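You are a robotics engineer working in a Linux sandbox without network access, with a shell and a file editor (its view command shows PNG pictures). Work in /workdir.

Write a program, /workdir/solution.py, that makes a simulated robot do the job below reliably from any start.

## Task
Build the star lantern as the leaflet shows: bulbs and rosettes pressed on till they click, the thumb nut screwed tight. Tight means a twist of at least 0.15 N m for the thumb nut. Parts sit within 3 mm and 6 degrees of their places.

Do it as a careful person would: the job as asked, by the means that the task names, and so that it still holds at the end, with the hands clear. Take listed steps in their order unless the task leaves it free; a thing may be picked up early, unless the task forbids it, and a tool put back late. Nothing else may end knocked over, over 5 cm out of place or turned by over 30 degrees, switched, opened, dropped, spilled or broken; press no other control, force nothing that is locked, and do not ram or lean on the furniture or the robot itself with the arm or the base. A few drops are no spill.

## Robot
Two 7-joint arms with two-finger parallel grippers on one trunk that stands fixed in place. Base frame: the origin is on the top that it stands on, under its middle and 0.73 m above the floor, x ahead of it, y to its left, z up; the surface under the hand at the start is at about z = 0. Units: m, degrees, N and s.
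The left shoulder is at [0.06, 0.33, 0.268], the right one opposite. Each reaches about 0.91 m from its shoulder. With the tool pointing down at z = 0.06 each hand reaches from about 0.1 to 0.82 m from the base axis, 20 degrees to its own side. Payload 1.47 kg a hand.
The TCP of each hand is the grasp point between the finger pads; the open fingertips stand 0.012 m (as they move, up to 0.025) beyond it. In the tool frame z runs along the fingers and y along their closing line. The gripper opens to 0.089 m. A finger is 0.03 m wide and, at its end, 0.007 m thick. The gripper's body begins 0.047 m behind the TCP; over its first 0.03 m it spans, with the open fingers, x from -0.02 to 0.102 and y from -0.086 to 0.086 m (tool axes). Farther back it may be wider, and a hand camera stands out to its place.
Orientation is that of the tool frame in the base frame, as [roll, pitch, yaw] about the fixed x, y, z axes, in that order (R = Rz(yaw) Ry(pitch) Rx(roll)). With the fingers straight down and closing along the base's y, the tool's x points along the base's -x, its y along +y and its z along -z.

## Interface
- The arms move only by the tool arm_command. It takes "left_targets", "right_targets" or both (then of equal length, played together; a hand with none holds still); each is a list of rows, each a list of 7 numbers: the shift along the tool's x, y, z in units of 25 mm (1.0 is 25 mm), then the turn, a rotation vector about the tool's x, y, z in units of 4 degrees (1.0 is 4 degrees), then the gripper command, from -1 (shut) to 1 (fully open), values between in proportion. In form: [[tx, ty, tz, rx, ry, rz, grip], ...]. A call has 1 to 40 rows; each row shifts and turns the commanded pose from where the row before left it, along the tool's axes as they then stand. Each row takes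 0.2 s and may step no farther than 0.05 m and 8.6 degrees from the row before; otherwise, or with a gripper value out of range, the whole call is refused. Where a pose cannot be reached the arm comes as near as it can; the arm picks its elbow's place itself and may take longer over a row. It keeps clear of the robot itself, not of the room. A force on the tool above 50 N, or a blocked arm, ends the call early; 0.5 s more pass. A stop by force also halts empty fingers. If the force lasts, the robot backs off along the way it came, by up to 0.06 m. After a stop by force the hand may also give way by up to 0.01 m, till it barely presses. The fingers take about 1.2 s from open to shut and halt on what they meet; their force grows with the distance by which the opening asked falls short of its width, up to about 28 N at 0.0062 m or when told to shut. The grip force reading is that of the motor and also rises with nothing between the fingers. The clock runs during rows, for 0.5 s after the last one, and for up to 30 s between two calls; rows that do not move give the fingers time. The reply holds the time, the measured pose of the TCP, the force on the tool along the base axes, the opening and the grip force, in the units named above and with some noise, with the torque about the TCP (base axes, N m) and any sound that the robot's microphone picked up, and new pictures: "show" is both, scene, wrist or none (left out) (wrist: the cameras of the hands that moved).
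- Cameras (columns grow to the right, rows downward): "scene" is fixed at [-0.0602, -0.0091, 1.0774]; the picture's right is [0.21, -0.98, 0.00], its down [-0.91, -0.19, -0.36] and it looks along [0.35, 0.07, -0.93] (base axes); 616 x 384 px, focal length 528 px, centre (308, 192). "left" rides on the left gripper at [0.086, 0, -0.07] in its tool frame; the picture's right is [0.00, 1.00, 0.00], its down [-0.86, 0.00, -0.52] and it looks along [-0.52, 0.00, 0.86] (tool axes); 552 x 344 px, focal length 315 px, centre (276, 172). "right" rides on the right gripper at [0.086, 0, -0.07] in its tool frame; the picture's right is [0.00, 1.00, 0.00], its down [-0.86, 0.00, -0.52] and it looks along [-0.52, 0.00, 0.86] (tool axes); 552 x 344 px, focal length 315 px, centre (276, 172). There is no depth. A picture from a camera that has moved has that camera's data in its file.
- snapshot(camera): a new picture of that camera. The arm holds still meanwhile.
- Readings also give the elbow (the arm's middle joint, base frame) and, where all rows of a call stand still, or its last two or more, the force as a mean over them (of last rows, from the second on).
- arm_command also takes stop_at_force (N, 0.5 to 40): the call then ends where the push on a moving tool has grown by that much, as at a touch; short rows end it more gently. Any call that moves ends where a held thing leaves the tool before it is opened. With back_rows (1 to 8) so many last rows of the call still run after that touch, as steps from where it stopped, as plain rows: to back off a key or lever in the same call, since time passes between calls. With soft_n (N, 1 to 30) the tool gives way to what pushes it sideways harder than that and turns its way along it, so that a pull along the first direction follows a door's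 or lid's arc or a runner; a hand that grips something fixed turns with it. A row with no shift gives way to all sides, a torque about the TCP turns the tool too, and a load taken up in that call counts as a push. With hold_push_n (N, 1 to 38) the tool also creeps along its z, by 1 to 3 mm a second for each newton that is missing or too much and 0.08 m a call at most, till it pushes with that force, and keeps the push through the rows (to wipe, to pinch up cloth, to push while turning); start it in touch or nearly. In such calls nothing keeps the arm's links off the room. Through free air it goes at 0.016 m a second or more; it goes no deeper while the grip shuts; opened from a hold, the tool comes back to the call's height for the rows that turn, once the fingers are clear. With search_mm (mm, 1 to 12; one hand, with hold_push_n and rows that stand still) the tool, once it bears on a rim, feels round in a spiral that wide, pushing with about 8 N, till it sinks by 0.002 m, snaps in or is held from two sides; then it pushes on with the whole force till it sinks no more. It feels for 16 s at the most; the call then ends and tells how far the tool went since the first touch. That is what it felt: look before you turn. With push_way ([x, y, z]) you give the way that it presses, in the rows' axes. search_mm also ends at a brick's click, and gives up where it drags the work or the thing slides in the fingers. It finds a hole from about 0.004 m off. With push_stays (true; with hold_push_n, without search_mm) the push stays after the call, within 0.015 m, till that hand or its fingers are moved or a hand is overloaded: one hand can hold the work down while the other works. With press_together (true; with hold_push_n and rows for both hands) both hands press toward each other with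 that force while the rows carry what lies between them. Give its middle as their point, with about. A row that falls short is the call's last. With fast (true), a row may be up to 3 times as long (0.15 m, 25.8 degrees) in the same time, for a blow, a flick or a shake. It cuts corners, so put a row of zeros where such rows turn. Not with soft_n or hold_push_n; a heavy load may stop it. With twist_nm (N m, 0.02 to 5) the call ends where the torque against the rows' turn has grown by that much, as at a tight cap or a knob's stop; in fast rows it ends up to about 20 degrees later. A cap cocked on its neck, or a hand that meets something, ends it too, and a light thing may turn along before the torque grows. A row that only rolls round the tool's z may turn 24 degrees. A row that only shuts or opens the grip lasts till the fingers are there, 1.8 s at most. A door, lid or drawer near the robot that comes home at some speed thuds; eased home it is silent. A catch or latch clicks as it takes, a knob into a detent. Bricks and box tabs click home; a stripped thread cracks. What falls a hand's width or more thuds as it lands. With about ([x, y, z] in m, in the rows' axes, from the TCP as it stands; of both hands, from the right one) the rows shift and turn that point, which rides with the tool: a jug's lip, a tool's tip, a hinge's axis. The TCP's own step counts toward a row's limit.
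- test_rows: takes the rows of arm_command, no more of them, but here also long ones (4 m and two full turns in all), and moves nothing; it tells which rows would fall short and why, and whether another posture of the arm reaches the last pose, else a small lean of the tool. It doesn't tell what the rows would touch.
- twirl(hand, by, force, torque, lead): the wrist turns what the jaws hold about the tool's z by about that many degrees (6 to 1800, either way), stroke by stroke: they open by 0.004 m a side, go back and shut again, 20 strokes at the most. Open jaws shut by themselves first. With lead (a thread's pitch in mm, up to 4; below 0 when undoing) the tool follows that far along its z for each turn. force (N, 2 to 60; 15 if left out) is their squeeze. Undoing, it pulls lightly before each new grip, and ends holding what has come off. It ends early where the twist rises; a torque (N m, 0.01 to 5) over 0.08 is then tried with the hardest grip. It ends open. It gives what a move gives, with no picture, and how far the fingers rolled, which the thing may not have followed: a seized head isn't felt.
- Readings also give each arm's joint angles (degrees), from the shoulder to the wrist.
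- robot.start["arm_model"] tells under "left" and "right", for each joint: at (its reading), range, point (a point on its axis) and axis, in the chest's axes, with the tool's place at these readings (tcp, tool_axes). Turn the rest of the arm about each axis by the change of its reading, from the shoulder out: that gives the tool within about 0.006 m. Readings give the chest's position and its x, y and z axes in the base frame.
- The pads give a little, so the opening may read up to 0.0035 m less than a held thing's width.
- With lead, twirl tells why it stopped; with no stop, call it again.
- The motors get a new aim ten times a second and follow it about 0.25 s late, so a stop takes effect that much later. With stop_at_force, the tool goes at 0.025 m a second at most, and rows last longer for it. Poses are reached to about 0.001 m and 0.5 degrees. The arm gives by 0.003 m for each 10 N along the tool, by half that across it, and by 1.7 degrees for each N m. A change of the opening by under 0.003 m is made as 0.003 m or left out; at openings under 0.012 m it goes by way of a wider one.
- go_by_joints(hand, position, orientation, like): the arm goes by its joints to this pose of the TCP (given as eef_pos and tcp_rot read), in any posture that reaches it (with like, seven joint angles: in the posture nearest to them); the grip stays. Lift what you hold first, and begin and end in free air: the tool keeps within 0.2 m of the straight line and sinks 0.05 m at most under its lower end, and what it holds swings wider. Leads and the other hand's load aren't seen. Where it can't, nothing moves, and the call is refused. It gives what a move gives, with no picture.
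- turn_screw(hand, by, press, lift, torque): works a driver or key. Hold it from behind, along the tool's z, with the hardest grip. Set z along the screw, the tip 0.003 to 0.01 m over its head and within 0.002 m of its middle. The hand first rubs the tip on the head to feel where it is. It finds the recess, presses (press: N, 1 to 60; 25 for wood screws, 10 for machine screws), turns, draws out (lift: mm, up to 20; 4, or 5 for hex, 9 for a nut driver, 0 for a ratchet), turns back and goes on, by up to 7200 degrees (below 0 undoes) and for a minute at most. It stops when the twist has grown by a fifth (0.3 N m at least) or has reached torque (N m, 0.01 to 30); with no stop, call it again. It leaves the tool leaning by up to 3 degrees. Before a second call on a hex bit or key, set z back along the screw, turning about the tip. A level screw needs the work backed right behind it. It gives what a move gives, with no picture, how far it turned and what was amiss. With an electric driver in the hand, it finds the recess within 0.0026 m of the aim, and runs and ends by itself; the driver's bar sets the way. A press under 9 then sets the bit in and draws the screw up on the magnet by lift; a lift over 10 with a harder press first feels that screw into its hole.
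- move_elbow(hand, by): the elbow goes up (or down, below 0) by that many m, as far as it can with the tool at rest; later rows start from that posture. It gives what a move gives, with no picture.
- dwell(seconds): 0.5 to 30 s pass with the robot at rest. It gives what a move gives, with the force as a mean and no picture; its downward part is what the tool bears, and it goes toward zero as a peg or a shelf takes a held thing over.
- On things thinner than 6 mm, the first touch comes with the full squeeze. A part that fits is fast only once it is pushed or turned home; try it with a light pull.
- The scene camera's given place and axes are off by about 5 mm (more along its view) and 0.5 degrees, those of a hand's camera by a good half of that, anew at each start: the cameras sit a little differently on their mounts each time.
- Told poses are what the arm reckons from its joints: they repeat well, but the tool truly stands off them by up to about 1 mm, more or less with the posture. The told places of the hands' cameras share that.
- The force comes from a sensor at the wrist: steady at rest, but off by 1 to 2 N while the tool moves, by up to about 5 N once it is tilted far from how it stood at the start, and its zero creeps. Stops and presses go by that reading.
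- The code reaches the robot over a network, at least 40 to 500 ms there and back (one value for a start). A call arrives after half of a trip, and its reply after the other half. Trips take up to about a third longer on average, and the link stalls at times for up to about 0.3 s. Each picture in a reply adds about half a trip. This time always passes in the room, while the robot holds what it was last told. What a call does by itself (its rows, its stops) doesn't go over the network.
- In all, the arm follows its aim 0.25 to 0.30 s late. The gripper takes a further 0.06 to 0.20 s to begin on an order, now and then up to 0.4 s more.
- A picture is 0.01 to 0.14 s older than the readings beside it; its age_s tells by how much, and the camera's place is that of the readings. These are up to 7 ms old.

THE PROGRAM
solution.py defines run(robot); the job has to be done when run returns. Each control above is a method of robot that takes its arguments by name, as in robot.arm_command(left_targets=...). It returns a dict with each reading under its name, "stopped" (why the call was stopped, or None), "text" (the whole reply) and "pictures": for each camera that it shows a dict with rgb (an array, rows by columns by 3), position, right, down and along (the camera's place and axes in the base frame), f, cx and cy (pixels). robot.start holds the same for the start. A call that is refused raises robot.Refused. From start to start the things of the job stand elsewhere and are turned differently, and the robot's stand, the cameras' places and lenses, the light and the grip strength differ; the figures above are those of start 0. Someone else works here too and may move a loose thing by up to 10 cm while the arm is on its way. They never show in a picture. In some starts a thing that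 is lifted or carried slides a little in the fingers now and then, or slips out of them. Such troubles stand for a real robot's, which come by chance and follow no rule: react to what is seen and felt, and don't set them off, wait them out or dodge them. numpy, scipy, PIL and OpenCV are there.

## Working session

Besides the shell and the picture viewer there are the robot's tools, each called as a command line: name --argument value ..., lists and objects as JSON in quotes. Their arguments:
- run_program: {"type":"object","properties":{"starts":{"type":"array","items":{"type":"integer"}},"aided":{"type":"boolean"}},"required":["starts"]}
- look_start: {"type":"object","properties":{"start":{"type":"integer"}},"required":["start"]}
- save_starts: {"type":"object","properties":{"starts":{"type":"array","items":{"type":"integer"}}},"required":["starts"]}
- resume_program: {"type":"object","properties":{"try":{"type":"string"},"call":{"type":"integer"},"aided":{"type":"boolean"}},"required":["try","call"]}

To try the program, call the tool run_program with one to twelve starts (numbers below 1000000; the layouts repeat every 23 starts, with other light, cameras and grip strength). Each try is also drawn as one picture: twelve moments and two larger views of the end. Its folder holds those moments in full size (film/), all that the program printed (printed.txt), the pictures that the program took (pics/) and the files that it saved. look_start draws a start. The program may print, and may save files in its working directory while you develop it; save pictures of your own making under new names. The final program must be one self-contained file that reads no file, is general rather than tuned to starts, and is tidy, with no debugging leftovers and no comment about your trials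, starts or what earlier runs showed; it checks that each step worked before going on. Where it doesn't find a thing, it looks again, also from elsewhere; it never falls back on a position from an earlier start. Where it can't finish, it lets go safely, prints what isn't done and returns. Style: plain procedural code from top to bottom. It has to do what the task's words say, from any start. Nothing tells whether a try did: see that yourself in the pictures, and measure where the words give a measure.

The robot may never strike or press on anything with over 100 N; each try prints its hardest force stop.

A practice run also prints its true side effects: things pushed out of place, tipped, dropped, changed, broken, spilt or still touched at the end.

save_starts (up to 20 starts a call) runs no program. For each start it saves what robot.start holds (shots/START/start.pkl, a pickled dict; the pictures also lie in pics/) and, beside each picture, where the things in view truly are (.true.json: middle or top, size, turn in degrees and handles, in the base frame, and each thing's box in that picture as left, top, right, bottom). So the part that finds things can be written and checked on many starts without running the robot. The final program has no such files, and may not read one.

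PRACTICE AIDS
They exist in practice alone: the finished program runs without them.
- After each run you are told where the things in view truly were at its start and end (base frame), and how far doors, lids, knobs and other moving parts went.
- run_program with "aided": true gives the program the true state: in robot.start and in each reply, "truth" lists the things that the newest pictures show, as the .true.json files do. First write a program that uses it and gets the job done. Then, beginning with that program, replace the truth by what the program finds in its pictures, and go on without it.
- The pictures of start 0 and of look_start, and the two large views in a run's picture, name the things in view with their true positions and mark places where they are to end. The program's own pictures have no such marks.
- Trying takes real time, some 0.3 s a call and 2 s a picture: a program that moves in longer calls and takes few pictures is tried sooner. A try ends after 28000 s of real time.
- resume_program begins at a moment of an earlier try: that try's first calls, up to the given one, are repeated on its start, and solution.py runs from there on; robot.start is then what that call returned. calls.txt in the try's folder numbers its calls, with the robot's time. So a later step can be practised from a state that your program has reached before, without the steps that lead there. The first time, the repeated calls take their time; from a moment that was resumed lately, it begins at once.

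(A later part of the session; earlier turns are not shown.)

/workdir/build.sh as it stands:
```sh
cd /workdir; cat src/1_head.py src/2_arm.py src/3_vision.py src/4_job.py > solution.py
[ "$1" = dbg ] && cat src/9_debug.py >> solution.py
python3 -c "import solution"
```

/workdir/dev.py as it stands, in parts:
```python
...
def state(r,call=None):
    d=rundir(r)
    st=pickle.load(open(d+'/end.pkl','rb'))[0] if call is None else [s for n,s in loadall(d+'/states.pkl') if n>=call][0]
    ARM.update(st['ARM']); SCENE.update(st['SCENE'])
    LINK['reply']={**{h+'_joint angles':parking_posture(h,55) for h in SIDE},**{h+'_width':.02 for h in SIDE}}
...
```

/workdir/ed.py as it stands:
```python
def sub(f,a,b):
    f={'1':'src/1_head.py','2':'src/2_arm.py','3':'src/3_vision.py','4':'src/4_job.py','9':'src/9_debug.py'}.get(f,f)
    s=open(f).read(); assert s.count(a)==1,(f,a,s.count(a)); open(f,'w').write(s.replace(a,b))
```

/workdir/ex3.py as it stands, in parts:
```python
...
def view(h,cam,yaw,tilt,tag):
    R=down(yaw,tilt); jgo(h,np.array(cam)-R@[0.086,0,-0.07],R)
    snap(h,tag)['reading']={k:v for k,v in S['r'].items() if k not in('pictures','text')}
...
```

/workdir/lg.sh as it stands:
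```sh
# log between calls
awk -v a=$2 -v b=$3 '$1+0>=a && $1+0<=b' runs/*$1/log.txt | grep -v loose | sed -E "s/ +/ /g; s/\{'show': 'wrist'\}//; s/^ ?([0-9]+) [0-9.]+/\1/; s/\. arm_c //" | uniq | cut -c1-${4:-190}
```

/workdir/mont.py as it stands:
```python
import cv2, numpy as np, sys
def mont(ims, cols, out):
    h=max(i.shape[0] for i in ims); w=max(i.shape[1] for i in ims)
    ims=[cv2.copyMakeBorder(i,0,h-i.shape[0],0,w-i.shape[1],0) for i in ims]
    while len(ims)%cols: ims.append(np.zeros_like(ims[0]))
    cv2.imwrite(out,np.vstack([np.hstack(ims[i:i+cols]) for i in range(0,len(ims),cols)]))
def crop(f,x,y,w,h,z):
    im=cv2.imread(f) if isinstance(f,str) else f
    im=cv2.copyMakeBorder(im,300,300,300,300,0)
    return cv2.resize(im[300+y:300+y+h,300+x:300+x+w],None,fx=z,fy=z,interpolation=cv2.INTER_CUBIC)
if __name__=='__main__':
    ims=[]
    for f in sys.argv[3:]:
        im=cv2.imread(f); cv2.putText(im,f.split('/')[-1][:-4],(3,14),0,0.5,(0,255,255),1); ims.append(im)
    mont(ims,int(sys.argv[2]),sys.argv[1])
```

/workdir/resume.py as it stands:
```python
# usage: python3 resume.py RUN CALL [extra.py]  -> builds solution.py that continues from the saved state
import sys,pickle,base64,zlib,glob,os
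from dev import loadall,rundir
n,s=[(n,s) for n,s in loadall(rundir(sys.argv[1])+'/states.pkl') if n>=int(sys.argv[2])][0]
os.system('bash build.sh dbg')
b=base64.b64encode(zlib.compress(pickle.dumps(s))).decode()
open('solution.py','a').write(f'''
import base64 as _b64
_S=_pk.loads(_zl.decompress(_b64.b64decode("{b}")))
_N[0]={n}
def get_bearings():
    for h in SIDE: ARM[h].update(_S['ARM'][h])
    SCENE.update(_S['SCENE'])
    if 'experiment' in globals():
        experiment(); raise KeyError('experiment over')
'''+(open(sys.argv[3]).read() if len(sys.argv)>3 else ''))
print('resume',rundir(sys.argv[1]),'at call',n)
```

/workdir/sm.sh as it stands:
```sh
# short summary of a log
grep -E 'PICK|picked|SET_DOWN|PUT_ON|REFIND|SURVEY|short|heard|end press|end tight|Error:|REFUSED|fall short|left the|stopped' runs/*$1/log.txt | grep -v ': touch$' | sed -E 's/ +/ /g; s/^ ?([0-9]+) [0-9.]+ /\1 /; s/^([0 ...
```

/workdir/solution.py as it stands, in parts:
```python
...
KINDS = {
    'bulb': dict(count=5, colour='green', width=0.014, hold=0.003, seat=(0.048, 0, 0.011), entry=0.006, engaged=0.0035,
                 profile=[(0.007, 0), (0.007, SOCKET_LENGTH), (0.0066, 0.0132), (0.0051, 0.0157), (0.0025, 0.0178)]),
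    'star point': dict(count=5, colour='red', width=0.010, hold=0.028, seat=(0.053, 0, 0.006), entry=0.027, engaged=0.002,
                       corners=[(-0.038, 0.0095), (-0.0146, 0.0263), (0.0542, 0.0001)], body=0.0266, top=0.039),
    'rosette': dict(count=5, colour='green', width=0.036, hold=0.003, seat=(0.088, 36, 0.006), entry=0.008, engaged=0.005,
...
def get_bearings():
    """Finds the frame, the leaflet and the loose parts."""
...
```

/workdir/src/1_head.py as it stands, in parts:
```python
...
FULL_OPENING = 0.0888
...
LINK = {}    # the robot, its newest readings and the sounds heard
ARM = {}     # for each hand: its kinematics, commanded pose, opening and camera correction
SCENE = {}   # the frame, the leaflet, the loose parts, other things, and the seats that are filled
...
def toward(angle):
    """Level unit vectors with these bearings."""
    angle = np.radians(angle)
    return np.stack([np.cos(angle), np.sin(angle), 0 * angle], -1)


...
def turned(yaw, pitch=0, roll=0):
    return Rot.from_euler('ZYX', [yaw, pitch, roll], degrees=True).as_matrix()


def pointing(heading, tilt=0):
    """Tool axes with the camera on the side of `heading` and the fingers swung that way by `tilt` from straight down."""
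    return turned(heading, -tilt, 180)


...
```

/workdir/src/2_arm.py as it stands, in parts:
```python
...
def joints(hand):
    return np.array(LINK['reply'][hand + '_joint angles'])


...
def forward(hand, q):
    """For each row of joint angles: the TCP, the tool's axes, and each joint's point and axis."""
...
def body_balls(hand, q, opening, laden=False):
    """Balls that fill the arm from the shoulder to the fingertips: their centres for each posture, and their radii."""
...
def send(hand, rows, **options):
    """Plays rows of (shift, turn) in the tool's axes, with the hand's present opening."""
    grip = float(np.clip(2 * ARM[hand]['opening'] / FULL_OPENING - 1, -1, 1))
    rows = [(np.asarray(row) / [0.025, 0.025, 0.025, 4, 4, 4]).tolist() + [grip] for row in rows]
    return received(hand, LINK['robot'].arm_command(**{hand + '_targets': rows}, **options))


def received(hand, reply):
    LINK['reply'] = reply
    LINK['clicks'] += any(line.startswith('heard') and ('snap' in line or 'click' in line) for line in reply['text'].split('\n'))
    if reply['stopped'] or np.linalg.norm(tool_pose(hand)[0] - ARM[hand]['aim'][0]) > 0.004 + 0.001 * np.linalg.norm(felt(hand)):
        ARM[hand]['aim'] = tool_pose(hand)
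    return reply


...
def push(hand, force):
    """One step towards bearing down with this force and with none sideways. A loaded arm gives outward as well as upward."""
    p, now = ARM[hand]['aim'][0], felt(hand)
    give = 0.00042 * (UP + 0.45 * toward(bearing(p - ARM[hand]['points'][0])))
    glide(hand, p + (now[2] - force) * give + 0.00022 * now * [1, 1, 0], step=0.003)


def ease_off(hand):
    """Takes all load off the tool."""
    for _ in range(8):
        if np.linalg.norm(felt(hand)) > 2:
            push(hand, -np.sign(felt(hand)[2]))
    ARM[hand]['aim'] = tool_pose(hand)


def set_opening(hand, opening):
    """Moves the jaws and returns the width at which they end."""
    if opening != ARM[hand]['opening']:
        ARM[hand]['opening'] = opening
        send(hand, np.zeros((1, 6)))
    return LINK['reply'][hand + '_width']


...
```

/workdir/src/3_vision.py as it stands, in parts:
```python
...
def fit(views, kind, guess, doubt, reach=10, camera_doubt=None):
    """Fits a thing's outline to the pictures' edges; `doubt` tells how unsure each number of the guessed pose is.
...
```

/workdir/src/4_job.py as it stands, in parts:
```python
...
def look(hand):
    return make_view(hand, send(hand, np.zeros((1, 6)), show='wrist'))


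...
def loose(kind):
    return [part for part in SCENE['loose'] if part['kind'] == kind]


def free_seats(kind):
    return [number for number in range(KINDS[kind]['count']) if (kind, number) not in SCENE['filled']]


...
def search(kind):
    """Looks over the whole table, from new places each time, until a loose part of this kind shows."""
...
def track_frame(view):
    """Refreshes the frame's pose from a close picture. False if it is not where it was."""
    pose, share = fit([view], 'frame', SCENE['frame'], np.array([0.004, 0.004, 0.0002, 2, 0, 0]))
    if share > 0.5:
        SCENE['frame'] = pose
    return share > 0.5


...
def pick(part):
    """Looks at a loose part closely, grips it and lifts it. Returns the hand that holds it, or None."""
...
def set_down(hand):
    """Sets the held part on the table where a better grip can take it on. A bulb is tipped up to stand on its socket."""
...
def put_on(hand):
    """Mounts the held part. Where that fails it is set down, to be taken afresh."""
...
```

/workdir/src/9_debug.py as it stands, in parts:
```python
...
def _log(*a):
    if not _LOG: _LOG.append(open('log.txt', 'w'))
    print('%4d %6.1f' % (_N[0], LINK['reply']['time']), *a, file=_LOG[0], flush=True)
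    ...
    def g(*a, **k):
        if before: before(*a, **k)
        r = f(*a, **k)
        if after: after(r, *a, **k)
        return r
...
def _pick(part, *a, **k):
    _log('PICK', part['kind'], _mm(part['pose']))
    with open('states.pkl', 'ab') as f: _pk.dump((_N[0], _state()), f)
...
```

run_program --starts '[0]'

```text
start 0: the program ran to its end; ended at 121 s after 238 calls; force stops 0; side effects: none; picture: runs/013_start0/film.png
truly, at the start (base frame, m): lantern frame middle [0.35, 0.098, 0.029], turned -84.0 degrees; star point middle [0.383, -0.225, 0.019], turned 2.0 degrees; star point middle [0.132, -0.033, 0.019], turned -92.0 degrees; star point middle [0.273, -0.361, 0.019], turned -167.0 degrees; star point middle [0.412, -0.071, 0.019], turned 8.0 degrees; star point middle [0.166, -0.156, 0.019], turned -110.0 degrees; centre disc middle [0.398, -0.372, 0.006], turned 48.0 degrees; rosette middle [0.234, 0.292, 0.009], turned -133.0 degrees; plug-in bulb middle [0.216, 0.229, 0.007], turned 48.0 degrees; rosette middle [0.514, 0.468, 0.009], turned -152.0 degrees; plug-in bulb middle [0.126, 0.199, 0.007], turned 57.0 degrees; rosette middle [0.38, 0.469, 0.009], turned -144.0 degrees; plug-in bulb middle [0.429, 0.358, 0.007], turned 37.0 degrees; rosette middle [0.088, 0.13, 0.009], turned -43.0 degrees; plug-in bulb middle [0.39, 0.319, 0.007], turned -23.0 degrees; rosette middle [0.438, 0.268, 0.009], turned -88.0 degrees
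truly, at the end (base frame, m): lantern frame middle [0.35, 0.098, 0.029], turned -84.0 degrees; star point middle [0.383, -0.225, 0.019], turned 2.0 degrees; star point middle [0.132, -0.033, 0.019], turned -92.0 degrees; star point middle [0.412, -0.071, 0.019], turned 8.0 degrees; star point middle [0.166, -0.156, 0.019], turned -110.0 degrees; centre disc middle [0.398, -0.372, 0.006], turned 48.0 degrees; rosette middle [0.234, 0.292, 0.009], turned -133.0 degrees; plug-in bulb middle [0.216, 0.229, 0.007], turned 48.0 degrees; rosette middle [0.514, 0.468, 0.009], turned -152.0 degrees; plug-in bulb middle [0.126, 0.199, 0.007], turned 57.0 degrees; rosette middle [0.38, 0.469, 0.009], turned -144.0 degrees; plug-in bulb middle [0.429, 0.358, 0.007], turned 37.0 degrees; rosette middle [0.088, 0.13, 0.009], turned -43.0 degrees; plug-in bulb middle [0.39, 0.319, 0.007], turned -23.0 degrees; rosette middle [0.438, 0.268, 0.009], turned -88.0 degrees; thumb nut middle [0.523, -0.129, 0.012], turned 2.0 degrees
```

```bash
cd /workdir && cat > t17.py <<'E'
from dev import *
import re
state('012_start10',100)
D=pickle.load(open('runs/013_start0/keep.pkl','rb'))
rows={}
X=[]
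for c,b,phi,t,txt in D:
    m=re.search(r'row (\d): ([^;]*); short by ([\d.]+) m',txt)
    ok=m and m.group(1)=='2' and 'body' in m.group(2)
    rows.setdefault((c,b,phi),[]).append('%d:%s'%(t,round(1000*float(m.group(3))) if ok else '-'))
    if ok: X.append((c,b,phi,t,float(m.group(3))))
for k,v in rows.items(): print(k,' '.join(v))
E
python3 t17.py
```

```text
((0.06, 0.33), -45, 0) 0:- -20:- -35:96
((0.06, 0.33), -45, 15) 0:- -20:- -35:100
((0.06, 0.33), -45, 30) 0:- -20:- -35:104
((0.06, 0.33), -45, 45) 0:- -20:- -35:105
((0.06, 0.33), -45, 60) 0:- -20:- -35:115
((0.06, 0.33), -45, 75) 0:- -20:- -35:132
((0.06, 0.33), -45, 90) 0:- 20:- -20:- 35:137 -35:144 55:127
((0.06, 0.33), -45, 105) 0:- 20:- 35:117 55:108
((0.06, 0.33), -45, 120) 0:- 20:115 35:105 55:108
((0.06, 0.33), -45, 135) 0:- 20:119 35:105 55:109
((0.06, 0.33), -45, 150) 0:- 20:135 35:109 55:107
((0.06, 0.33), -45, 165) 0:175 20:141 35:109 55:102
((0.06, 0.33), -45, 180) 0:175 20:141 35:109 55:102
((0.06, 0.33), -45, 195) 0:169 20:138 35:109 55:107
((0.06, 0.33), -45, 210) 0:- 20:124 35:107 55:108
((0.06, 0.33), -45, 225) 0:- 20:- 35:105 55:108
((0.06, 0.33), -45, 240) 0:- 20:- 35:115 55:108
((0.06, 0.33), -45, 255) 0:- 20:- 35:132 55:-
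((0.06, 0.33), -45, 270) 0:- 20:- -20:- 35:- -35:137 55:-
((0.06, 0.33), -45, 285) 0:- -20:- -35:117
((0.06, 0.33), -45, 315) 0:- -20:102 -35:103
((0.06, 0.33), -45, 330) 0:- -20:- -35:100
((0.06, 0.33), -45, 345) 0:- -20:- -35:95
((0.06, 0.33), -80, 0) 0:- -20:89 -35:87
((0.06, 0.33), -80, 45) 0:- -20:- -35:96
((0.06, 0.33), -80, 90) 0:- 20:- -20:- 35:- -35:135 55:-
((0.06, 0.33), -80, 135) 0:- 20:113 35:- 55:-
((0.06, 0.33), -80, 180) 0:- 20:137 35:105 55:93
((0.06, 0.33), -80, 225) 0:- 20:116 35:101 55:98
((0.06, 0.33), -80, 270) 0:- 20:- -20:- 35:135 -35:- 55:134
((0.06, 0.33), -80, 315) 0:- -20:- -35:-
((0, 0), 0, 0) 0:72 -20:69 -35:72
((0, 0), 0, 45) 0:84 -20:81 -35:82
((0, 0), 0, 90) 0:99 20:97 -20:98 35:91 -35:92 55:101
((0, 0), 0, 135) 0:84 20:81 35:82 55:89
((0, 0), 0, 180) 0:125 20:81 35:72 55:81
((0, 0), 0, 225) 0:84 20:81 35:82 55:89
((0, 0), 0, 270) 0:99 20:98 -20:97 35:92 -35:91 55:101
((0, 0), 0, 315) 0:84 -20:81 -35:82
```

```bash
cd /workdir && cat >> t17.py <<'E'
print()
o=[]
for c,b,phi,t,d in X:
    if c==(0,0) and t not in (0,35,-35): continue
    p=np.r_[c,.03]+d*toward(b); R=pointing(b+phi,t)
    q=np.array([[30,10,0,115,0,55,0.]]); cen,rad=body_balls('right',q,FULL_OPENING); (tp,),(tR,),_,_=forward('right',q)
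    B=((cen[0,15:]-tp)@tR)@R.T+p; g=np.linalg.norm(B[:,:2]-c,axis=1)-rad[15:]
    hi=B[:,2]>.045
    o.append('%s%d/%d/%d: %.0f@%.0f %.0f@%.0f'%('M' if c==(0,0) else 'B',b,phi,t,1e3*g[~hi].min(),1e3*B[~hi][g[~hi].argmin(),2],1e3*g[hi].min(),1e3*B[hi][g[hi].argmin(),2]))
print(' | '.join(o))
E
python3 t17.py | tail -1
```

```text
B-45/0/-35: 91@31 100@46 | B-45/15/-35: 81@31 91@46 | B-45/30/-35: 72@31 81@46 | B-45/45/-35: 62@31 69@46 | B-45/60/-35: 63@31 66@46 | B-45/75/-35: 78@31 68@79 | B-45/90/35: 78@35 54@79 | B-45/90/-35: 85@35 60@79 | B-45/90/55: 67@45 54@64 | B-45/105/35: 63@31 56@79 | B-45/105/55: 54@45 61@60 | B-45/120/20: 63@45 62@86 | B-45/120/35: 53@31 57@46 | B-45/120/55: 57@35 74@53 | B-45/135/20: 75@27 62@125 | B-45/135/35: 62@31 60@137 | B-45/135/55: 66@35 89@141 | B-45/150/20: 101@27 64@125 | B-45/150/35: 77@31 58@137 | B-45/150/55: 76@35 88@141 | B-45/165/0: 151@43 69@100 | B-45/165/20: 119@27 61@125 | B-45/165/35: 89@31 54@137 | B-45/165/55: 84@35 84@141 | B-45/180/0: 165@43 63@100 | B-45/180/20: 132@27 58@125 | B-45/180/35: 102@31 53@137 | B-45/180/55: 97@35 84@141 | B-45/195/0: 145@43 63@100 | B-45/195/20: 116@27 58@125 | B-45/195/35: 89@31 54@137 | B-45/195/55: 88@35 89@141 | B-45/210/20: 91@27 54@125 | B-45/210/35: 75@31 56@137 | B-45/210/55: 77@35 89@141 | B-45/225/35: 62@31 60@137 | B-45/225/55: 65@35 88@141 | B-45/240/35: 63@31 66@46 | B-45/240/55: 57@35 74@53 | B-45/255/35: 78@31 68@79 | B-45/270/-35: 78@35 54@79 | B-45/285/-35: 63@31 56@79 | B-45/315/-20: 59@27 67@59 | B-45/315/-35: 60@31 67@46 | B-45/330/-35: 69@31 77@46 | B-45/345/-35: 77@31 86@46 | B-80/0/-20: 85@27 87@124 | B-80/0/-35: 83@31 92@46 | B-80/45/-35: 53@31 61@46 | B-80/90/-35: 76@35 52@79 | B-80/135/20: 69@27 57@125 | B-80/180/20: 128@27 54@125 | B-80/180/35: 99@31 49@137 | B-80/180/55: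 89@35 75@141 | B-80/225/20: 72@27 60@125 | B-80/225/35: 58@31 56@137 | B-80/225/55: 56@35 78@141 | B-80/270/35: 76@35 52@79 | B-80/270/55: 74@45 59@64 | M0/0/0: 72@43 24@280 | M0/0/-35: 71@31 79@46 | M0/45/0: 42@43 33@130 | M0/45/-35: 41@31 49@46 | M0/90/0: 40@43 8@90 | M0/90/35: 34@35 19@79 | M0/90/-35: 35@35 19@79 | M0/135/0: 42@43 33@130 | M0/135/35: 41@31 38@137 | M0/180/0: 118@43 13@100 | M0/180/35: 71@31 16@137 | M0/225/0: 42@43 33@130 | M0/225/35: 41@31 38@137 | M0/270/0: 40@43 8@90 | M0/270/35: 35@35 19@79 | M0/270/-35: 34@35 19@79 | M0/315/0: 42@43 33@130 | M0/315/-35: 41@31 49@46
```

```bash
cd /workdir
cat > ex7.py <<'E'

def has_slid(view): 
    kind, expected = view['held'][0]
    fit([view], kind, expected, np.array([0.002, 0.002, 0, 2, 0, 0]), reach=5)
    return False
def settle(*a): pass
def experiment():
    SCENE['loose']=[p for p in SCENE['loose'] if p['kind']!='rosette']
    for kind in ('centre disc','thumb nut'):
        for _ in range(4):
            if not free_seats(kind): break
            hand = pick(loose(kind)[0])
            if hand and ARM[hand]['load']['tilt']: set_down(hand)
            elif hand: put_on(hand)
def tighten(hand):
    _pick(dict(kind='TIGHTEN', pose=np.zeros(6)))
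    look(hand)
    for i in range(6):
        r=LINK['robot'].twirl(hand=hand,by=360,lead=1.5,torque=0.25,force=15)
        received(hand,r); _log(r[hand+'_moment'], r[hand+'_tcp_rot'], r[hand+'_joint angles'])
        ARM[hand]['opening']=r[hand+'_width']
        v=look(hand); track_frame(v)
E
python3 resume.py 012_start10 1000 ex7.py
```

```text
resume runs/012_start10 at call 1027
```

resume_program --try "012_start10" --call 1027

```text
start 10: the program ran to its end; ended at 2206 s after 84 calls; force stops 0; side effects: none; picture: runs/014_start10/film.png
truly, at the start (base frame, m): lantern frame middle [0.367, 0.02, 0.029], turned -91.0 degrees; star point middle [0.273, -0.336, 0.019], turned -43.0 degrees; star point middle [0.129, -0.082, 0.019], turned -110.0 degrees; star point middle [0.365, -0.401, 0.019], turned 86.0 degrees; star point middle [0.322, -0.177, 0.019], turned 106.0 degrees; star point middle [0.471, -0.398, 0.019], turned -161.0 degrees; centre disc middle [0.068, -0.236, 0.006], turned -161.0 degrees; plug-in bulb middle [0.113, 0.055, 0.007], turned 136.0 degrees; rosette middle [0.18, 0.172, 0.009], turned -86.0 degrees; plug-in bulb middle [0.439, 0.165, 0.007], turned -97.0 degrees; rosette middle [0.087, 0.171, 0.009], turned -162.0 degrees; plug-in bulb middle [0.242, 0.412, 0.007], turned -24.0 degrees; plug-in bulb middle [0.485, 0.18, 0.007], turned 103.0 degrees; rosette middle [0.34, 0.404, 0.009], turned 133.0 degrees; plug-in bulb middle [0.211, 0.047, 0.007], turned -175.0 degrees; rosette middle [0.495, 0.318, 0.009], turned -130.0 degrees
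truly, at the end (base frame, m): lantern frame middle [0.371, 0.025, 0.029], turned -94.0 degrees; star point middle [0.422, 0.021, 0.025], turned -4.0 degrees; star point middle [0.312, -0.006, 0.025], turned -147.0 degrees; star point middle [0.385, 0.082, 0.025], turned 68.0 degrees; star point middle [0.316, 0.064, 0.025], turned 140.0 degrees; star point middle [0.377, -0.033, 0.025], turned -76.0 degrees; centre disc middle [0.362, 0.026, 0.04], turned -73.0 degrees; rosette middle [0.43, -0.03, 0.015], turned -117.0 degrees; rosette middle [0.274, 0.031, 0.015], turned -150.0 degrees; rosette middle [0.416, 0.224, 0.018], turned -180.0 degrees; rosette middle [0.34, 0.111, 0.015], turned 13.0 degrees; rosette middle [0.437, 0.073, 0.015], turned 158.0 degrees; thumb nut middle [0.362, 0.026, 0.061], turned -45.0 degrees; lantern leaflet middle [0.626, 0.054, 0.133], turned -92.0 degrees
get('time', 0) > 2200: raise KeyError('too long')
                                ^^^^^^^^^^^^^^^^^^^^^^^^^^
KeyError: 'too long'

filled 15 cpu 8
```

```bash
cd /workdir; bash lg.sh 014_start10 1027 1200 420 | grep -v -E 'view|ranked|go_by' | awk '{ if ($0 ~ /twirl|tool went/) print; else print substr($0,1,120)}' | tail -62
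```

```text
1066 fit frame [6] [362.9 25.8 0.1 358. 0. 0. ] moved [-0.2 0.3 -0.1 0.1 0. 0. ] share 0.95
1067 r [363.1 25.6 85.7] F [-0.6, -1.5, -0.5] w 53.2 
1068 r [363.3 25.9 59.4] F [-0.9, -1.9, 0.1] w 53.2 {'stop_at_force': 3} stopped in row 30 (right hand): touch
1068 short 1.8
1069 r [363.3 25.9 59.4] F [-0.9, -1.6, -0.4] w 61.2 
1070 r [363. 25.3 140.2] F [-0.7, -1.6, -0.6] w 61.2 
1071 r [363.1 25.4 139.9] F [-0.7, -1.6, -0.6] w 61.2  
1071 fit frame [7] [363. 25.7 0.1 358. 0. 0. ] moved [ 0.1 -0.2 0. -0. 0. 0. ] share 0.97
1071 fit centre disc [7] [363.4 26.2 32.1 358.2 0. 0. ] moved [0.4 0.5 0. 0.2 0. 0. ] share 0.66
1071 end put_on None
1071 PICK thumb nut [ 174.3 -209.9 0. 0. 0. 0. ]
1072 l [211.9 547.6 408.4] F [0.8, -0.7, -1.0] w 37.2 
1076 l [ 194. -190.9 140. ] F [0.6, -1.0, -1.0] w 37.2  
1076 fit thumb nut [8] [ 172.9 -209.8 0.1 -0. 0. 0. ] moved [ 0.3 0.3 0.1 -0. 0. 0. ] share 0.84
1077 l [ 172.2 -210.5 62.3] F [0.3, -1.1, -1.0] w 37.2 
1078 l [ 171.9 -210.2 61.8] F [0.3, -0.9, -1.0] w 37.2  
1078 fit thumb nut [8, 9] [ 173. -209.6 0.4 -0.1 0. 0. ] moved [ 0.1 0.3 0.4 -0.1 0. 0. ] share 0.73
1079 l [ 172. -210.3 34.9] F [0.6, -0.9, -0.9] w 37.2 {'stop_at_force': 4} 
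1080 l [ 172. -210.3 35. ] F [0.5, -0.9, -0.8] w 26.4 
1081 l [ 172.1 -210.7 61.5] F [0.6, -1.0, -1.1] w 26.4 
1082 l [ 192.8 -190.1 140. ] F [0.7, -1.0, -1.0] w 26.4 
1082 picked left [13. -0. 32.]
1082 SET_DOWN left
1085 l [ 149.2 -131.1 45.7] F [0.2, -0.8, -1.0] w 26.4 
1086 l [ 148.8 -131.1 35. ] F [0.5, -1.3, -0.4] w 26.4 {'stop_at_force': 2} stopped in row 15 (left hand): touch
1087 l [ 148.8 -131.2 34.9] F [0.6, -1.1, -0.7] w 33.6 
1088 l [ 148.9 -131.1 139.9] F [0.1, -0.4, -0.9] w 33.6 
1088 end set_down None
1088 PICK thumb nut [ 150. -130. 0. 0. 0. 0.]
1089 l [ 149.1 -131.4 140. ] F [0.2, -0.8, -0.9] w 36.9 
1092 l [ 150.2 -130.1 140.3] F [0.7, -0.9, -1.0] w 36.9  
1092 fit thumb nut [10] [ 149.5 -130.3 0.1 -3.6 0. 0. ] moved [ 0.6 0.3 0.1 -3.6 0. 0. ] share 0.87
1093 l [ 149.5 -130.8 57.4] F [0.6, -0.8, -0.8] w 36.9 
1094 l [ 149.4 -130.5 57.8] F [0.7, -0.9, -0.9] w 36.9  
1094 fit thumb nut [10, 11] [ 149.6 -130.3 0.3 -3.3 0. 0. ] moved [ 0.1 -0. 0.2 0.2 0. 0. ] share 0.86
1095 l [ 149.4 -130.1 31.2] F [0.4, -1.4, -1.3] w 36.9 {'stop_at_force': 4} 
1096 l [ 149.4 -130.2 31.3] F [0.5, -1.4, -0.9] w 26.8 
1097 l [ 149.1 -129.9 58.1] F [0.6, -0.9, -1.3] w 26.8 
1098 l [ 149.3 -129.7 140.7] F [0.3, -1.0, -1.2] w 26.8 
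1098 picked left [ 0.2 0. 31. ]
1098 PUT_ON left
1101 l [362.6 25. 139.5] F [0.4, -1.1, -1.1] w 26.8  
1101 fit thumb nut [12] [362.8 24.9 108.5 51.7 0.1 -0.1] moved [ 0.2 -0.2 0. -0.1 0. 0. ] share 0.59
1101 fit frame [12] [363. 25.1 0.3 358.4 0. 0. ] moved [ 0. -0.6 0.2 0.4 0. 0. ] share 0.92
1102 l [362.6 25.1 95.3] F [0.4, -0.9, -1.0] w 26.8 
1103 l [362.5 25.2 95.5] F [0.5, -0.9, -1.1] w 26.8  
1103 fit thumb nut [13] [362.1 24.3 64.5 52.3 0. 0. ] moved [-0.4 -1. 0. 0. 0. 0. ] share 0.45
1103 fit frame [13] [362.9 25.3 0.2 358.4 0. 0. ] moved [-0.2 0.2 -0.1 -0.1 0. 0. ] share 0.95
1104 l [362.6 25.1 90.8] F [0.7, -0.8, -1.1] w 26.8 
1105 l [362.5 25.4 84.1] F [-0.6, 0.4, -0.1] w 26.8 {'stop_at_force': 3} stopped in row 10 (left hand): touch
1105 short 8.9
1105 PICK TIGHTEN [0. 0. 0. 0. 0. 0.]
1106 l [362.5 25.4 84.1] F [-0.7, 0.6, -0.2] w 26.8  
1107 . twirl l [362.6 25. 82.6] F [0.7, -1.1, -0.9] w 39.1 {'by': 360, 'lead': 1.5, 'torque': 0.25, 'force': 15} fingers rolled: 360.0 | strokes: 3
1107 [0.16, 0.09, 0.02] [-180.0, -0.1, -109.4] [33.6, 6.2, 11.6, 136.4, -2.0, 37.5, -62.7]
1108 l [362.6 25. 82.6] F [0.7, -1.0, -1.0] w 39.1  
1108 fit frame [15] [362.1 25.6 0.2 356.8 0. 0. ] moved [-0.8 0.3 0. -1.6 0. 0. ] share 0.95
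1109 . twirl l [361.9 25.1 81.4] F [1.0, -1.2, -0.9] w 39.1 {'by': 360, 'lead': 1.5, 'torque': 0.25, 'force': 15} fingers rolled: 360.0 | strokes: 4
1109 [0.17, 0.14, 0.03] [-179.7, -0.4, -109.7] [27.1, 6.3, 18.0, 136.9, -2.9, 36.7, -62.3]
1110 l [361.9 25.2 81.4] F [1.0, -1.3, -1.0] w 39.1  
1110 fit frame [16] [362.5 25.8 -0.1 356.8 0. 0. ] moved [ 0.4 0.3 -0.3 -0. 0. 0. ] share 0.93
1111 Traceback (most recent call last):
```

```bash
cd /workdir
python3 - <<'E'
from ed import sub
sub('9',"if r.get('time', 0) > 2200: raise KeyError('too long')","if r.get('time', 0) > 3200: raise KeyError('too long')")
sub('9',"'F', r[h + '_contact_force'], 'w'","'F', r[h + '_contact_force'], ('M', r[h + '_moment'][2]) if name == 'twirl' or 'twist_nm' in k else '', 'w'")
E
cat > ex7.py <<'E'

def has_slid(view): return False
def settle(*a): pass
KINDS['centre disc']['seat']=(0,0,0.034)
def build():
    get_bearings()
    for kind in ('centre disc','thumb nut'):
        for _ in range(4):
            if not free_seats(kind): break
            hand = pick(loose(kind)[0])
            if hand and ARM[hand]['load']['tilt']: set_down(hand)
            elif hand: put_on(hand)
def tighten(hand):
    _pick(dict(kind='TIGHTEN', pose=np.zeros(6)))
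    ARM[hand]['load']=None; SCENE['filled'].append(('thumb nut',0))
    for by in (1440,360,360,360,360):
        r=LINK['robot'].twirl(hand=hand,by=by,lead=1.25,torque=0.25,force=15)
        received(hand,r); _log(r[hand+'_moment'], r[hand+'_tcp_rot'], r[hand+'_joint angles'])
        ARM[hand]['opening']=r[hand+'_width']
        v=look(hand); track_frame(v)
        _pick(dict(kind='TIGHTEN', pose=np.zeros(6)))
    raise KeyError('done')
E
bash build.sh dbg; cat ex7.py >> solution.py
```

```text
(no output)
```

run_program --starts '[3]'

```text
start 3: the program ran to its end; ended at 424 s after 132 calls; force stops 0; side effects: none; picture: runs/015_start3/film.png
truly, at the start (base frame, m): lantern frame middle [0.292, -0.014, 0.029], turned -178.0 degrees; star point middle [0.366, -0.419, 0.019], turned -5.0 degrees; star point middle [0.287, -0.275, 0.019], turned 2.0 degrees; star point middle [0.216, -0.42, 0.019], turned -2.0 degrees; star point middle [0.411, -0.185, 0.019], turned 7.0 degrees; star point middle [0.48, -0.285, 0.019], turned 58.0 degrees; centre disc middle [0.029, -0.222, 0.006], turned -132.0 degrees; plug-in bulb middle [0.117, 0.157, 0.007], turned -70.0 degrees; rosette middle [0.054, 0.181, 0.009], turned 150.0 degrees; plug-in bulb middle [0.435, 0.125, 0.007], turned 139.0 degrees; rosette middle [0.395, 0.177, 0.009], turned -33.0 degrees; plug-in bulb middle [0.465, 0.338, 0.007], turned -17.0 degrees; rosette middle [0.396, 0.371, 0.009], turned 26.0 degrees; rosette middle [0.326, 0.244, 0.009], turned -17.0 degrees; plug-in bulb middle [0.236, 0.139, 0.007], turned -73.0 degrees; rosette middle [0.545, 0.307, 0.009], turned 92.0 degrees
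truly, at the end (base frame, m): lantern frame middle [0.281, -0.003, 0.029], turned 36.0 degrees; star point middle [0.366, -0.419, 0.019], turned -5.0 degrees; star point middle [0.216, -0.42, 0.019], turned -2.0 degrees; star point middle [0.411, -0.185, 0.019], turned 7.0 degrees; star point middle [0.48, -0.285, 0.019], turned 58.0 degrees; centre disc middle [0.287, -0.011, 0.017], turned -27.0 degrees; plug-in bulb middle [0.117, 0.157, 0.007], turned -70.0 degrees; rosette middle [0.054, 0.181, 0.009], turned 150.0 degrees; plug-in bulb middle [0.435, 0.125, 0.007], turned 139.0 degrees; rosette middle [0.395, 0.177, 0.009], turned -33.0 degrees; plug-in bulb middle [0.465, 0.338, 0.007], turned -17.0 degrees; rosette middle [0.396, 0.371, 0.009], turned 26.0 degrees; rosette middle [0.326, 0.244, 0.009], turned -17.0 degrees; rosette middle [0.545, 0.307, 0.009], turned 92.0 degrees; thumb nut middle [0.287, -0.01, 0.057], turned 18.0 degrees; lantern leaflet middle [0.598, 0.047, 0.133], turned -88.0 degrees
 1143, in put_on
    done = tighten(hand)
  File "solution.py", line 1274, in tighten
    raise KeyError('done')
KeyError: 'done'

filled 2 cpu 10
```

```bash
cd /workdir; bash sm.sh 015_start3; grep -m1 loose runs/015_start3/log.txt;  grep -m1 leaflet runs/015_start3/log.txt; sed -n '/TIGHTEN/,$p' runs/015_start3/log.txt | grep -v -E 'view|PICK|show' | sed -E 's/ +/ /g' | cut -c1-420
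```

```text
SURVEY 0 | 62 cen(28,-222) 65 test_rows left hand would fall short: row 2, 3 (row 2: the arm would meet the robot's body; short by 0.013 m and 0.0 degrees; another pos r down | 85 cen(420,260) r on s-4.6 | 105 thu(459,-32) r on s9.3 122 PICK TIGHTEN [0. 0. 0. 0. 0. 0.] 124 PICK TIGHTEN [0. 0. 0. 0. 0. 0.] 126 PICK TIGHTEN [0. 0. 0. 0. 0. 0.] 128 PICK TIGHTEN [0. 0. 0. 0. 0. 0.] 130 PICK TIGHTEN [0. 0. 0. 0. 0. 0.] 132 PICK TIGHTEN [0. 0. 0. 0. 0. 0.] KeyError: 'done' 

  62   86.3   loose ros(327,243,y0)c2.0 ros(395,176,y0)c2.0 ros(398,370,y0)c2.0 ros(545,306,y0)c1.8 bul-(457,341,y336)c2.0 bul-(443,118,y144)c2.0 bul-(234,147,y288)c2.0 thu(459,-33,y0)c2.0 sta(278,-277,y0)c2.0 sta(403,-188,y6)c2.0 sta(475,-294,y60)c2.0 cen(28,-223,y0)c0.9 bul-(159,292,y300)c2.0 sta(358,-420,y354)c2.0 sta(207,-422,y0)c0.9 ros(55,181,y0)c0.9 bul-(115,166,y288)c0.9 others [[202, 539, 28], [315, 446, 32], [216, 449, 37], [292, 826, 21]]
  62   86.3   frame [291.6  -5.2   0.1 271.8   0.    0. ] leaflet [498.7  42.7   0.    2.2   0.    0. ] [array([ 0.2, -2.3,  1.2, -0.1, -0.1, -0.1]), array([-1. , -2.3, -7.1,  0.2,  0.2, -0.1])]
 123 194.4 . twirl r [289. -6.9 81.3] F [-0.4, -0.3, 0.2] ('M', 0.0) w 40.9 {'by': 1440, 'lead': 1.25, 'torque': 0.25, 'force': 15} fingers rolled: 1200.0 | strokes: 7
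 123 260.1 [0.04, -0.05, 0.0] [179.6, -0.2, -100.9] [34.4, 1.1, 20.1, 143.0, -0.2, 36.4, 155.7]
 124 261.1 fit frame [30] [289.1 -6.8 -0.4 267.2 0. 0. ] moved [-2.8 -1.5 -0.2 -4.5 0. 0. ] share 0.99
 125 261.1 . twirl r [288.6 -7.3 80.3] F [-0.4, -0.3, 0.4] ('M', 0.0) w 40.3 {'by': 360, 'lead': 1.25, 'torque': 0.25, 'force': 15} fingers rolled: 360.0 | strokes: 3
 125 290.1 [0.05, -0.06, 0.0] [179.9, -0.4, -100.8] [32.1, 1.2, 22.5, 143.1, -0.9, 36.3, 156.1]
 126 291.1 fit frame [31] [289.1 -7.4 -0.3 266.4 0. 0. ] moved [ 0. -0.6 0.1 -0.9 0. 0. ] share 1.00
 127 291.1 . twirl r [288.2 -8.1 79.8] F [-0.4, -0.3, 0.1] ('M', 0.0) w 40.3 {'by': 360, 'lead': 1.25, 'torque': 0.25, 'force': 15} fingers rolled: 360.0 | strokes: 3
 127 320.1 [0.04, -0.05, 0.0] [-179.8, -0.4, -101.1] [30.5, 1.0, 24.3, 143.4, -1.3, 36.0, 156.9]
 128 321.0 fit frame [32] [288.5 -8. -0.4 265.7 0. 0. ] moved [-0.5 -0.6 -0.1 -0.7 0. 0. ] share 1.00
 129 321.0 . twirl r [288.3 -8.3 77.9] F [-0.6, -0.5, 0.1] ('M', -0.01) w 40.3 {'by': 360, 'lead': 1.25, 'torque': 0.25, 'force': 15} fingers rolled: 360.0 | strokes: 6
 129 372.6 [0.06, -0.09, -0.01] [179.9, 0.9, 79.0] [27.0, 1.7, 27.7, 143.0, -2.1, 36.4, -22.5]
 130 373.5 fit frame [33] [288.2 -8.8 -0. 268.9 0. 0. ] moved [-0.4 -0.8 0.3 3.2 0. 0. ] share 1.00
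 131 373.5 . twirl r [288. -7.3 75.5] F [-0.5, -0.2, 0.0] ('M', 0.0) w 40.0 {'by': 360, 'lead': 1.25, 'torque': 0.25, 'force': 15} fingers rolled: 360.0 | strokes: 7
 131 423.4 [0.01, -0.07, 0.0] [179.5, 0.7, 68.2] [26.6, 2.0, 28.3, 143.2, -2.8, 35.6, -11.1]
 132 424.4 fit frame [34] [287. -10.5 -0.3 269.3 0. 0. ] moved [-1.2 -1.7 -0.2 0.4 0. 0. ] share 1.00
 132 424.4 Traceback (most recent call last):
 File "solution.py", line 1249, in run
 try: _run(_Spy(robot))
 ~~~~^^^^^^^^^^^^^
 File "solution.py", line 1178, in run
 build()
 ~~~~~^^
 File "solution.py", line 1264, in build
 elif hand: put_on(hand)
 ~~~~~~^^^^^^
 File "solution.py", line 1196, in g
 r = f(*a, **k)
 File "solution.py", line 1143, in put_on
 done = tighten(hand)
 File "solution.py", line 1274, in tighten
 raise KeyError('done')
KeyError: 'done'
```

```bash
cd /workdir
cat > ex8.py <<'E'

PITCH=0.00125
def roll(hand, angle, step=20, lead=0, **options):
    count = int(abs(angle) / step) + 1
    p, R = ARM[hand]['aim']
    ARM[hand]['aim'] = p + R[:, 2] * lead * angle / 360, R @ turned(angle)
    return send(hand, [np.array([0, 0, lead / 360, 0, 0, 1]) * angle / count] * count, **options)
def wrist(hand):
    return joints(hand)[6] * np.sign(ARM[hand]['axes'][6] @ ARM[hand]['tool axes'][:, 2])
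def experiment():
    hand='right'
    ARM[hand]['load']=None; SCENE['filled'].append(('thumb nut',0))
    def M(): _log('      M',LINK['reply'][hand+'_moment'], LINK['reply'][hand+'_tcp_rot'], np.round(joints(hand)))
    for stroke in range(12):
        for _ in range(2): push(hand,5)
        r=roll(hand,150-wrist(hand),15,PITCH,twist_nm=0.09); M()
        ease_off(hand)
        set_opening(hand,0.04)
        roll(hand,-150-wrist(hand),23)
        track_frame(look(hand))
        set_opening(hand,0)
        if r['stopped']: break
    _pick(dict(kind='TIGHTEN', pose=np.zeros(6)))
    for F in (10,16):
        for _ in range(3): push(hand,F)
        M()
        for i in range(8):
            roll(hand,4,2,twist_nm=2)
        M()
        track_frame(look(hand))
    ease_off(hand)
    set_opening(hand,0.04)
E
python3 resume.py 015_start3 122 ex8.py
```

```text
resume runs/015_start3 at call 122
```

resume_program --try "015_start3" --call 122

```text
start 3: the program ran to its end; ended at 357 s after 91 calls; force stops 0; side effects: none; picture: runs/016_start3/film.png
truly, at the start (base frame, m): lantern frame middle [0.292, -0.014, 0.029], turned -178.0 degrees; star point middle [0.366, -0.419, 0.019], turned -5.0 degrees; star point middle [0.287, -0.275, 0.019], turned 2.0 degrees; star point middle [0.216, -0.42, 0.019], turned -2.0 degrees; star point middle [0.411, -0.185, 0.019], turned 7.0 degrees; star point middle [0.48, -0.285, 0.019], turned 58.0 degrees; centre disc middle [0.029, -0.222, 0.006], turned -132.0 degrees; plug-in bulb middle [0.117, 0.157, 0.007], turned -70.0 degrees; rosette middle [0.054, 0.181, 0.009], turned 150.0 degrees; plug-in bulb middle [0.435, 0.125, 0.007], turned 139.0 degrees; rosette middle [0.395, 0.177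, 0.009], turned -33.0 degrees; plug-in bulb middle [0.465, 0.338, 0.007], turned -17.0 degrees; rosette middle [0.396, 0.371, 0.009], turned 26.0 degrees; rosette middle [0.326, 0.244, 0.009], turned -17.0 degrees; plug-in bulb middle [0.236, 0.139, 0.007], turned -73.0 degrees; rosette middle [0.545, 0.307, 0.009], turned 92.0 degrees
truly, at the end (base frame, m): lantern frame middle [0.29, -0.016, 0.029], turned -178.0 degrees; star point middle [0.366, -0.419, 0.019], turned -5.0 degrees; star point middle [0.287, -0.275, 0.019], turned 2.0 degrees; star point middle [0.216, -0.42, 0.019], turned -2.0 degrees; centre disc middle [0.289, -0.008, 0.017], turned 129.0 degrees; plug-in bulb middle [0.117, 0.157, 0.007], turned -70.0 degrees; rosette middle [0.054, 0.181, 0.009], turned 150.0 degrees; plug-in bulb middle [0.435, 0.125, 0.007], turned 139.0 degrees; rosette middle [0.395, 0.177, 0.009], turned -33.0 degrees; plug-in bulb middle [0.465, 0.338, 0.007], turned -17.0 degrees; rosette middle [0.396, 0.371, 0.009], turned 26.0 degrees; rosette middle [0.326, 0.244, 0.009], turned -17.0 degrees; rosette middle [0.545, 0.307, 0.009], turned 92.0 degrees; thumb nut middle [0.289, -0.007, 0.057], turned 164.0 degrees; lantern leaflet middle [0.598, 0.047, 0.133], turned -88.0 degrees; lower pole middle [0.292, 0.545, 0.042], turned -88.0 degrees
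  experiment(); raise KeyError('experiment over')
                  ^^^^^^^^^^^^^^^^^^^^^^^^^^^^^^^^^
KeyError: 'experiment over'

filled 2 cpu 1
```

```bash
cd /workdir; grep -E 'twist|  M |fit|heard|Error' runs/016_start3/log.txt | sed -E 's/ +/ /g; s/\. arm_c //' | cut -c1-250
```

```text
 125 196.3 r [292. -5.4 83. ] F [-0.9, -1.8, 6.3] ('M', 0.02) w 26.4 {'twist_nm': 0.09} 
 125 203.0 M [-0.01, 0.01, 0.02] [-179.9, -0.1, -95.2] [ 51. 1. 3. 143. -0. 36. 150.]
 129 210.0 fit frame [1] [292.1 -6.1 -0.2 271.6 0. 0. ] moved [ 0.2 -0.9 0.1 -0.1 0. 0. ] share 0.98
 133 213.5 r [291.6 -5.6 81.7] F [1.4, 1.7, 2.3] ('M', 0.03) w 26.7 {'twist_nm': 0.09} 
 133 220.1 M [0.04, -0.03, 0.03] [179.9, -0.1, -95.9] [ 43. 1. 11. 143. -0. 36. 151.]
 137 226.7 fit frame [2] [291.4 -6.6 -0.3 271.4 0. 0. ] moved [-0.7 -0.4 -0.1 -0.2 0. 0. ] share 0.98
 141 230.2 r [291.6 -5.8 80.8] F [1.5, 1.2, 2.4] ('M', 0.03) w 26.7 {'twist_nm': 0.09} 
 141 237.2 M [0.04, -0.03, 0.03] [-180.0, -0.1, -95.5] [ 38. 1. 16. 143. -1. 36. 150.]
 145 243.9 fit frame [3] [291.7 -6.3 -0.1 271.4 0. 0. ] moved [ 0.3 0.3 0.1 -0. 0. 0. ] share 0.99
 149 247.4 r [291.4 -6.6 79.7] F [1.3, 1.6, 2.4] ('M', 0.02) w 26.7 {'twist_nm': 0.09} 
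 149 254.7 M [0.04, -0.03, 0.02] [179.9, -0.1, -95.3] [ 35. 2. 19. 143. -1. 36. 150.]
 153 261.4 fit frame [4] [291.3 -6.9 -0.2 271.3 0. 0. ] moved [-0.3 -0.6 -0.1 -0.1 0. 0. ] share 0.99
 157 264.7 r [291.1 -6.6 79.2] F [1.1, 1.8, 2.5] ('M', 0.02) w 26.7 {'twist_nm': 0.09} 
 157 270.8 M [0.02, -0.03, 0.02] [179.9, -0.1, -95.5] [ 34. 2. 21. 143. -1. 36. 150.]
 161 277.6 fit frame [5] [290.7 -7.6 -0.5 271.2 0. 0. ] moved [-0.6 -0.7 -0.3 -0.1 0. 0. ] share 1.00
 165 281.1 r [290.7 -6.3 78.8] F [-2.8, -0.3, 6.9] ('M', -0.03) w 26.7 {'twist_nm': 0.09} 
 165 287.2 M [0.0, -0.04, -0.03] [-180.0, 0.1, -94.6] [ 33. 2. 22. 143. -1. 35. 150.]
 169 294.2 fit frame [6] [290.7 -7.4 -0.2 271.1 0. 0. ] moved [ 0. 0.1 0.2 -0. 0. 0. ] share 1.00
 173 297.7 r [290.4 -5.8 78. ] F [-1.9, -0.4, 6.7] ('M', 0.02) w 26.7 {'twist_nm': 0.09} 
 173 304.1 M [-0.03, -0.02, 0.02] [179.9, 0.1, -94.5] [ 33. 2. 22. 143. -1. 35. 150.]
 178 313.6 fit frame [7] [290.4 -6.2 -0.2 271.3 0. 0. ] moved [-0.4 1.3 0. 0.2 0. 0. ] share 1.00
 182 317.1 r [290.5 -6.3 78.8] F [-0.3, -0.4, 0.8] ('M', -0.14) w 26.7 {'twist_nm': 0.09} stopped in row 6 (right hand): the torque grew by the amount asked; the commanded pose is now the measured one
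 182 318.8 M [0.03, -0.05, -0.14] [179.9, 0.2, 152.3] [ 27. 2. 27. 143. -2. 35. -96.]
 185 322.5 fit frame [8] [290.2 -6.4 -0.3 272.7 0. 0. ] moved [-0.1 -0.3 -0.1 1.4 0. 0. ] share 1.00
 189 327.1 M [-0.05, -0.02, 0.0] [179.9, 0.3, -154.1] [ 26. 1. 28. 143. -1. 35. -150.]
 190 327.1 r [290.3 -6.2 78.6] F [-1.7, -1.8, 10.5] ('M', 0.16) w 26.7 {'twist_nm': 2} 
 191 328.4 r [290.4 -6.2 78.6] F [-1.8, -1.7, 10.7] ('M', 0.19) w 26.7 {'twist_nm': 2} 
 192 329.7 r [290.4 -6.2 78.5] F [-1.6, -1.8, 10.6] ('M', 0.2) w 26.7 {'twist_nm': 2} 
 193 331.1 r [290.4 -6.3 78.3] F [-2.2, -2.0, 11.0] ('M', 0.25) w 26.7 {'twist_nm': 2} 
 194 332.6 r [290.9 -6.1 78.2] F [-0.8, -1.4, 10.1] ('M', 0.46) w 26.7 {'twist_nm': 2} 
 195 333.9 r [290.7 -6.2 77.9] F [-1.3, -1.1, 10.0] ('M', 0.29) w 26.7 {'twist_nm': 2} 
 196 335.3 r [290.3 -6.2 77.5] F [-0.7, -0.6, 7.8] ('M', 0.32) w 26.4 {'twist_nm': 2} 
 197 336.6 r [290.2 -6.3 77.2] F [-0.6, -0.7, 7.7] ('M', 0.39) w 26.4 {'twist_nm': 2} 
 197 337.9 M [-0.01, -0.04, 0.39] [179.8, 0.7, 174.6] [ 27. 2. 28. 144. -2. 34. -118.]
 198 339.1 fit frame [9] [290.2 -6.5 -0.2 272.7 0. 0. ] moved [-0. -0.1 0.1 -0. 0. 0. ] share 1.00
 201 342.2 M [-0.02, -0.03, 0.2] [179.6, 0.6, 174.3] [ 27. 2. 28. 144. -2. 34. -118.]
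 202 342.2 r [290.3 -6.3 76.4] F [-0.4, 0.5, 13.8] ('M', 0.31) w 26.7 {'twist_nm': 2} 
 203 343.6 r [290.1 -6.4 75.8] F [-0.3, -0.2, 12.6] ('M', 0.29) w 26.7 {'twist_nm': 2} 
 204 344.9 r [290. -6.5 75.3] F [1.1, 2.0, 9.7] ('M', 0.21) w 26.7 {'twist_nm': 2} 
 205 346.2 r [290. -6.1 75.1] F [0.4, 0.9, 10.0] ('M', 0.19) w 26.7 {'twist_nm': 2} 
 206 347.5 r [289.7 -6.1 74.7] F [0.3, 0.9, 10.0] ('M', 0.22) w 26.4 {'twist_nm': 2} 
 207 348.9 r [289.3 -6.1 74.4] F [0.7, 1.8, 7.7] ('M', 0.28) w 26.4 {'twist_nm': 2} 
 208 350.2 r [289.4 -6. 74.1] F [-0.3, 2.8, 8.0] ('M', 0.33) w 26.7 {'twist_nm': 2} 
 209 351.5 r [289. -5.6 74. ] F [-0.7, 2.9, 7.9] ('M', 0.38) w 26.7 {'twist_nm': 2} 
 209 352.8 M [0.07, -0.12, 0.38] [179.1, 0.2, 143.2] [ 28. 2. 27. 144. -2. 33. -87.]
 210 353.7 fit frame [10] [290.4 -6.4 -0.1 272.7 0. 0. ] moved [0.2 0.1 0.1 0. 0. 0. ] share 1.00
 experiment(); raise KeyError('experiment over')
KeyError: 'experiment over'
```

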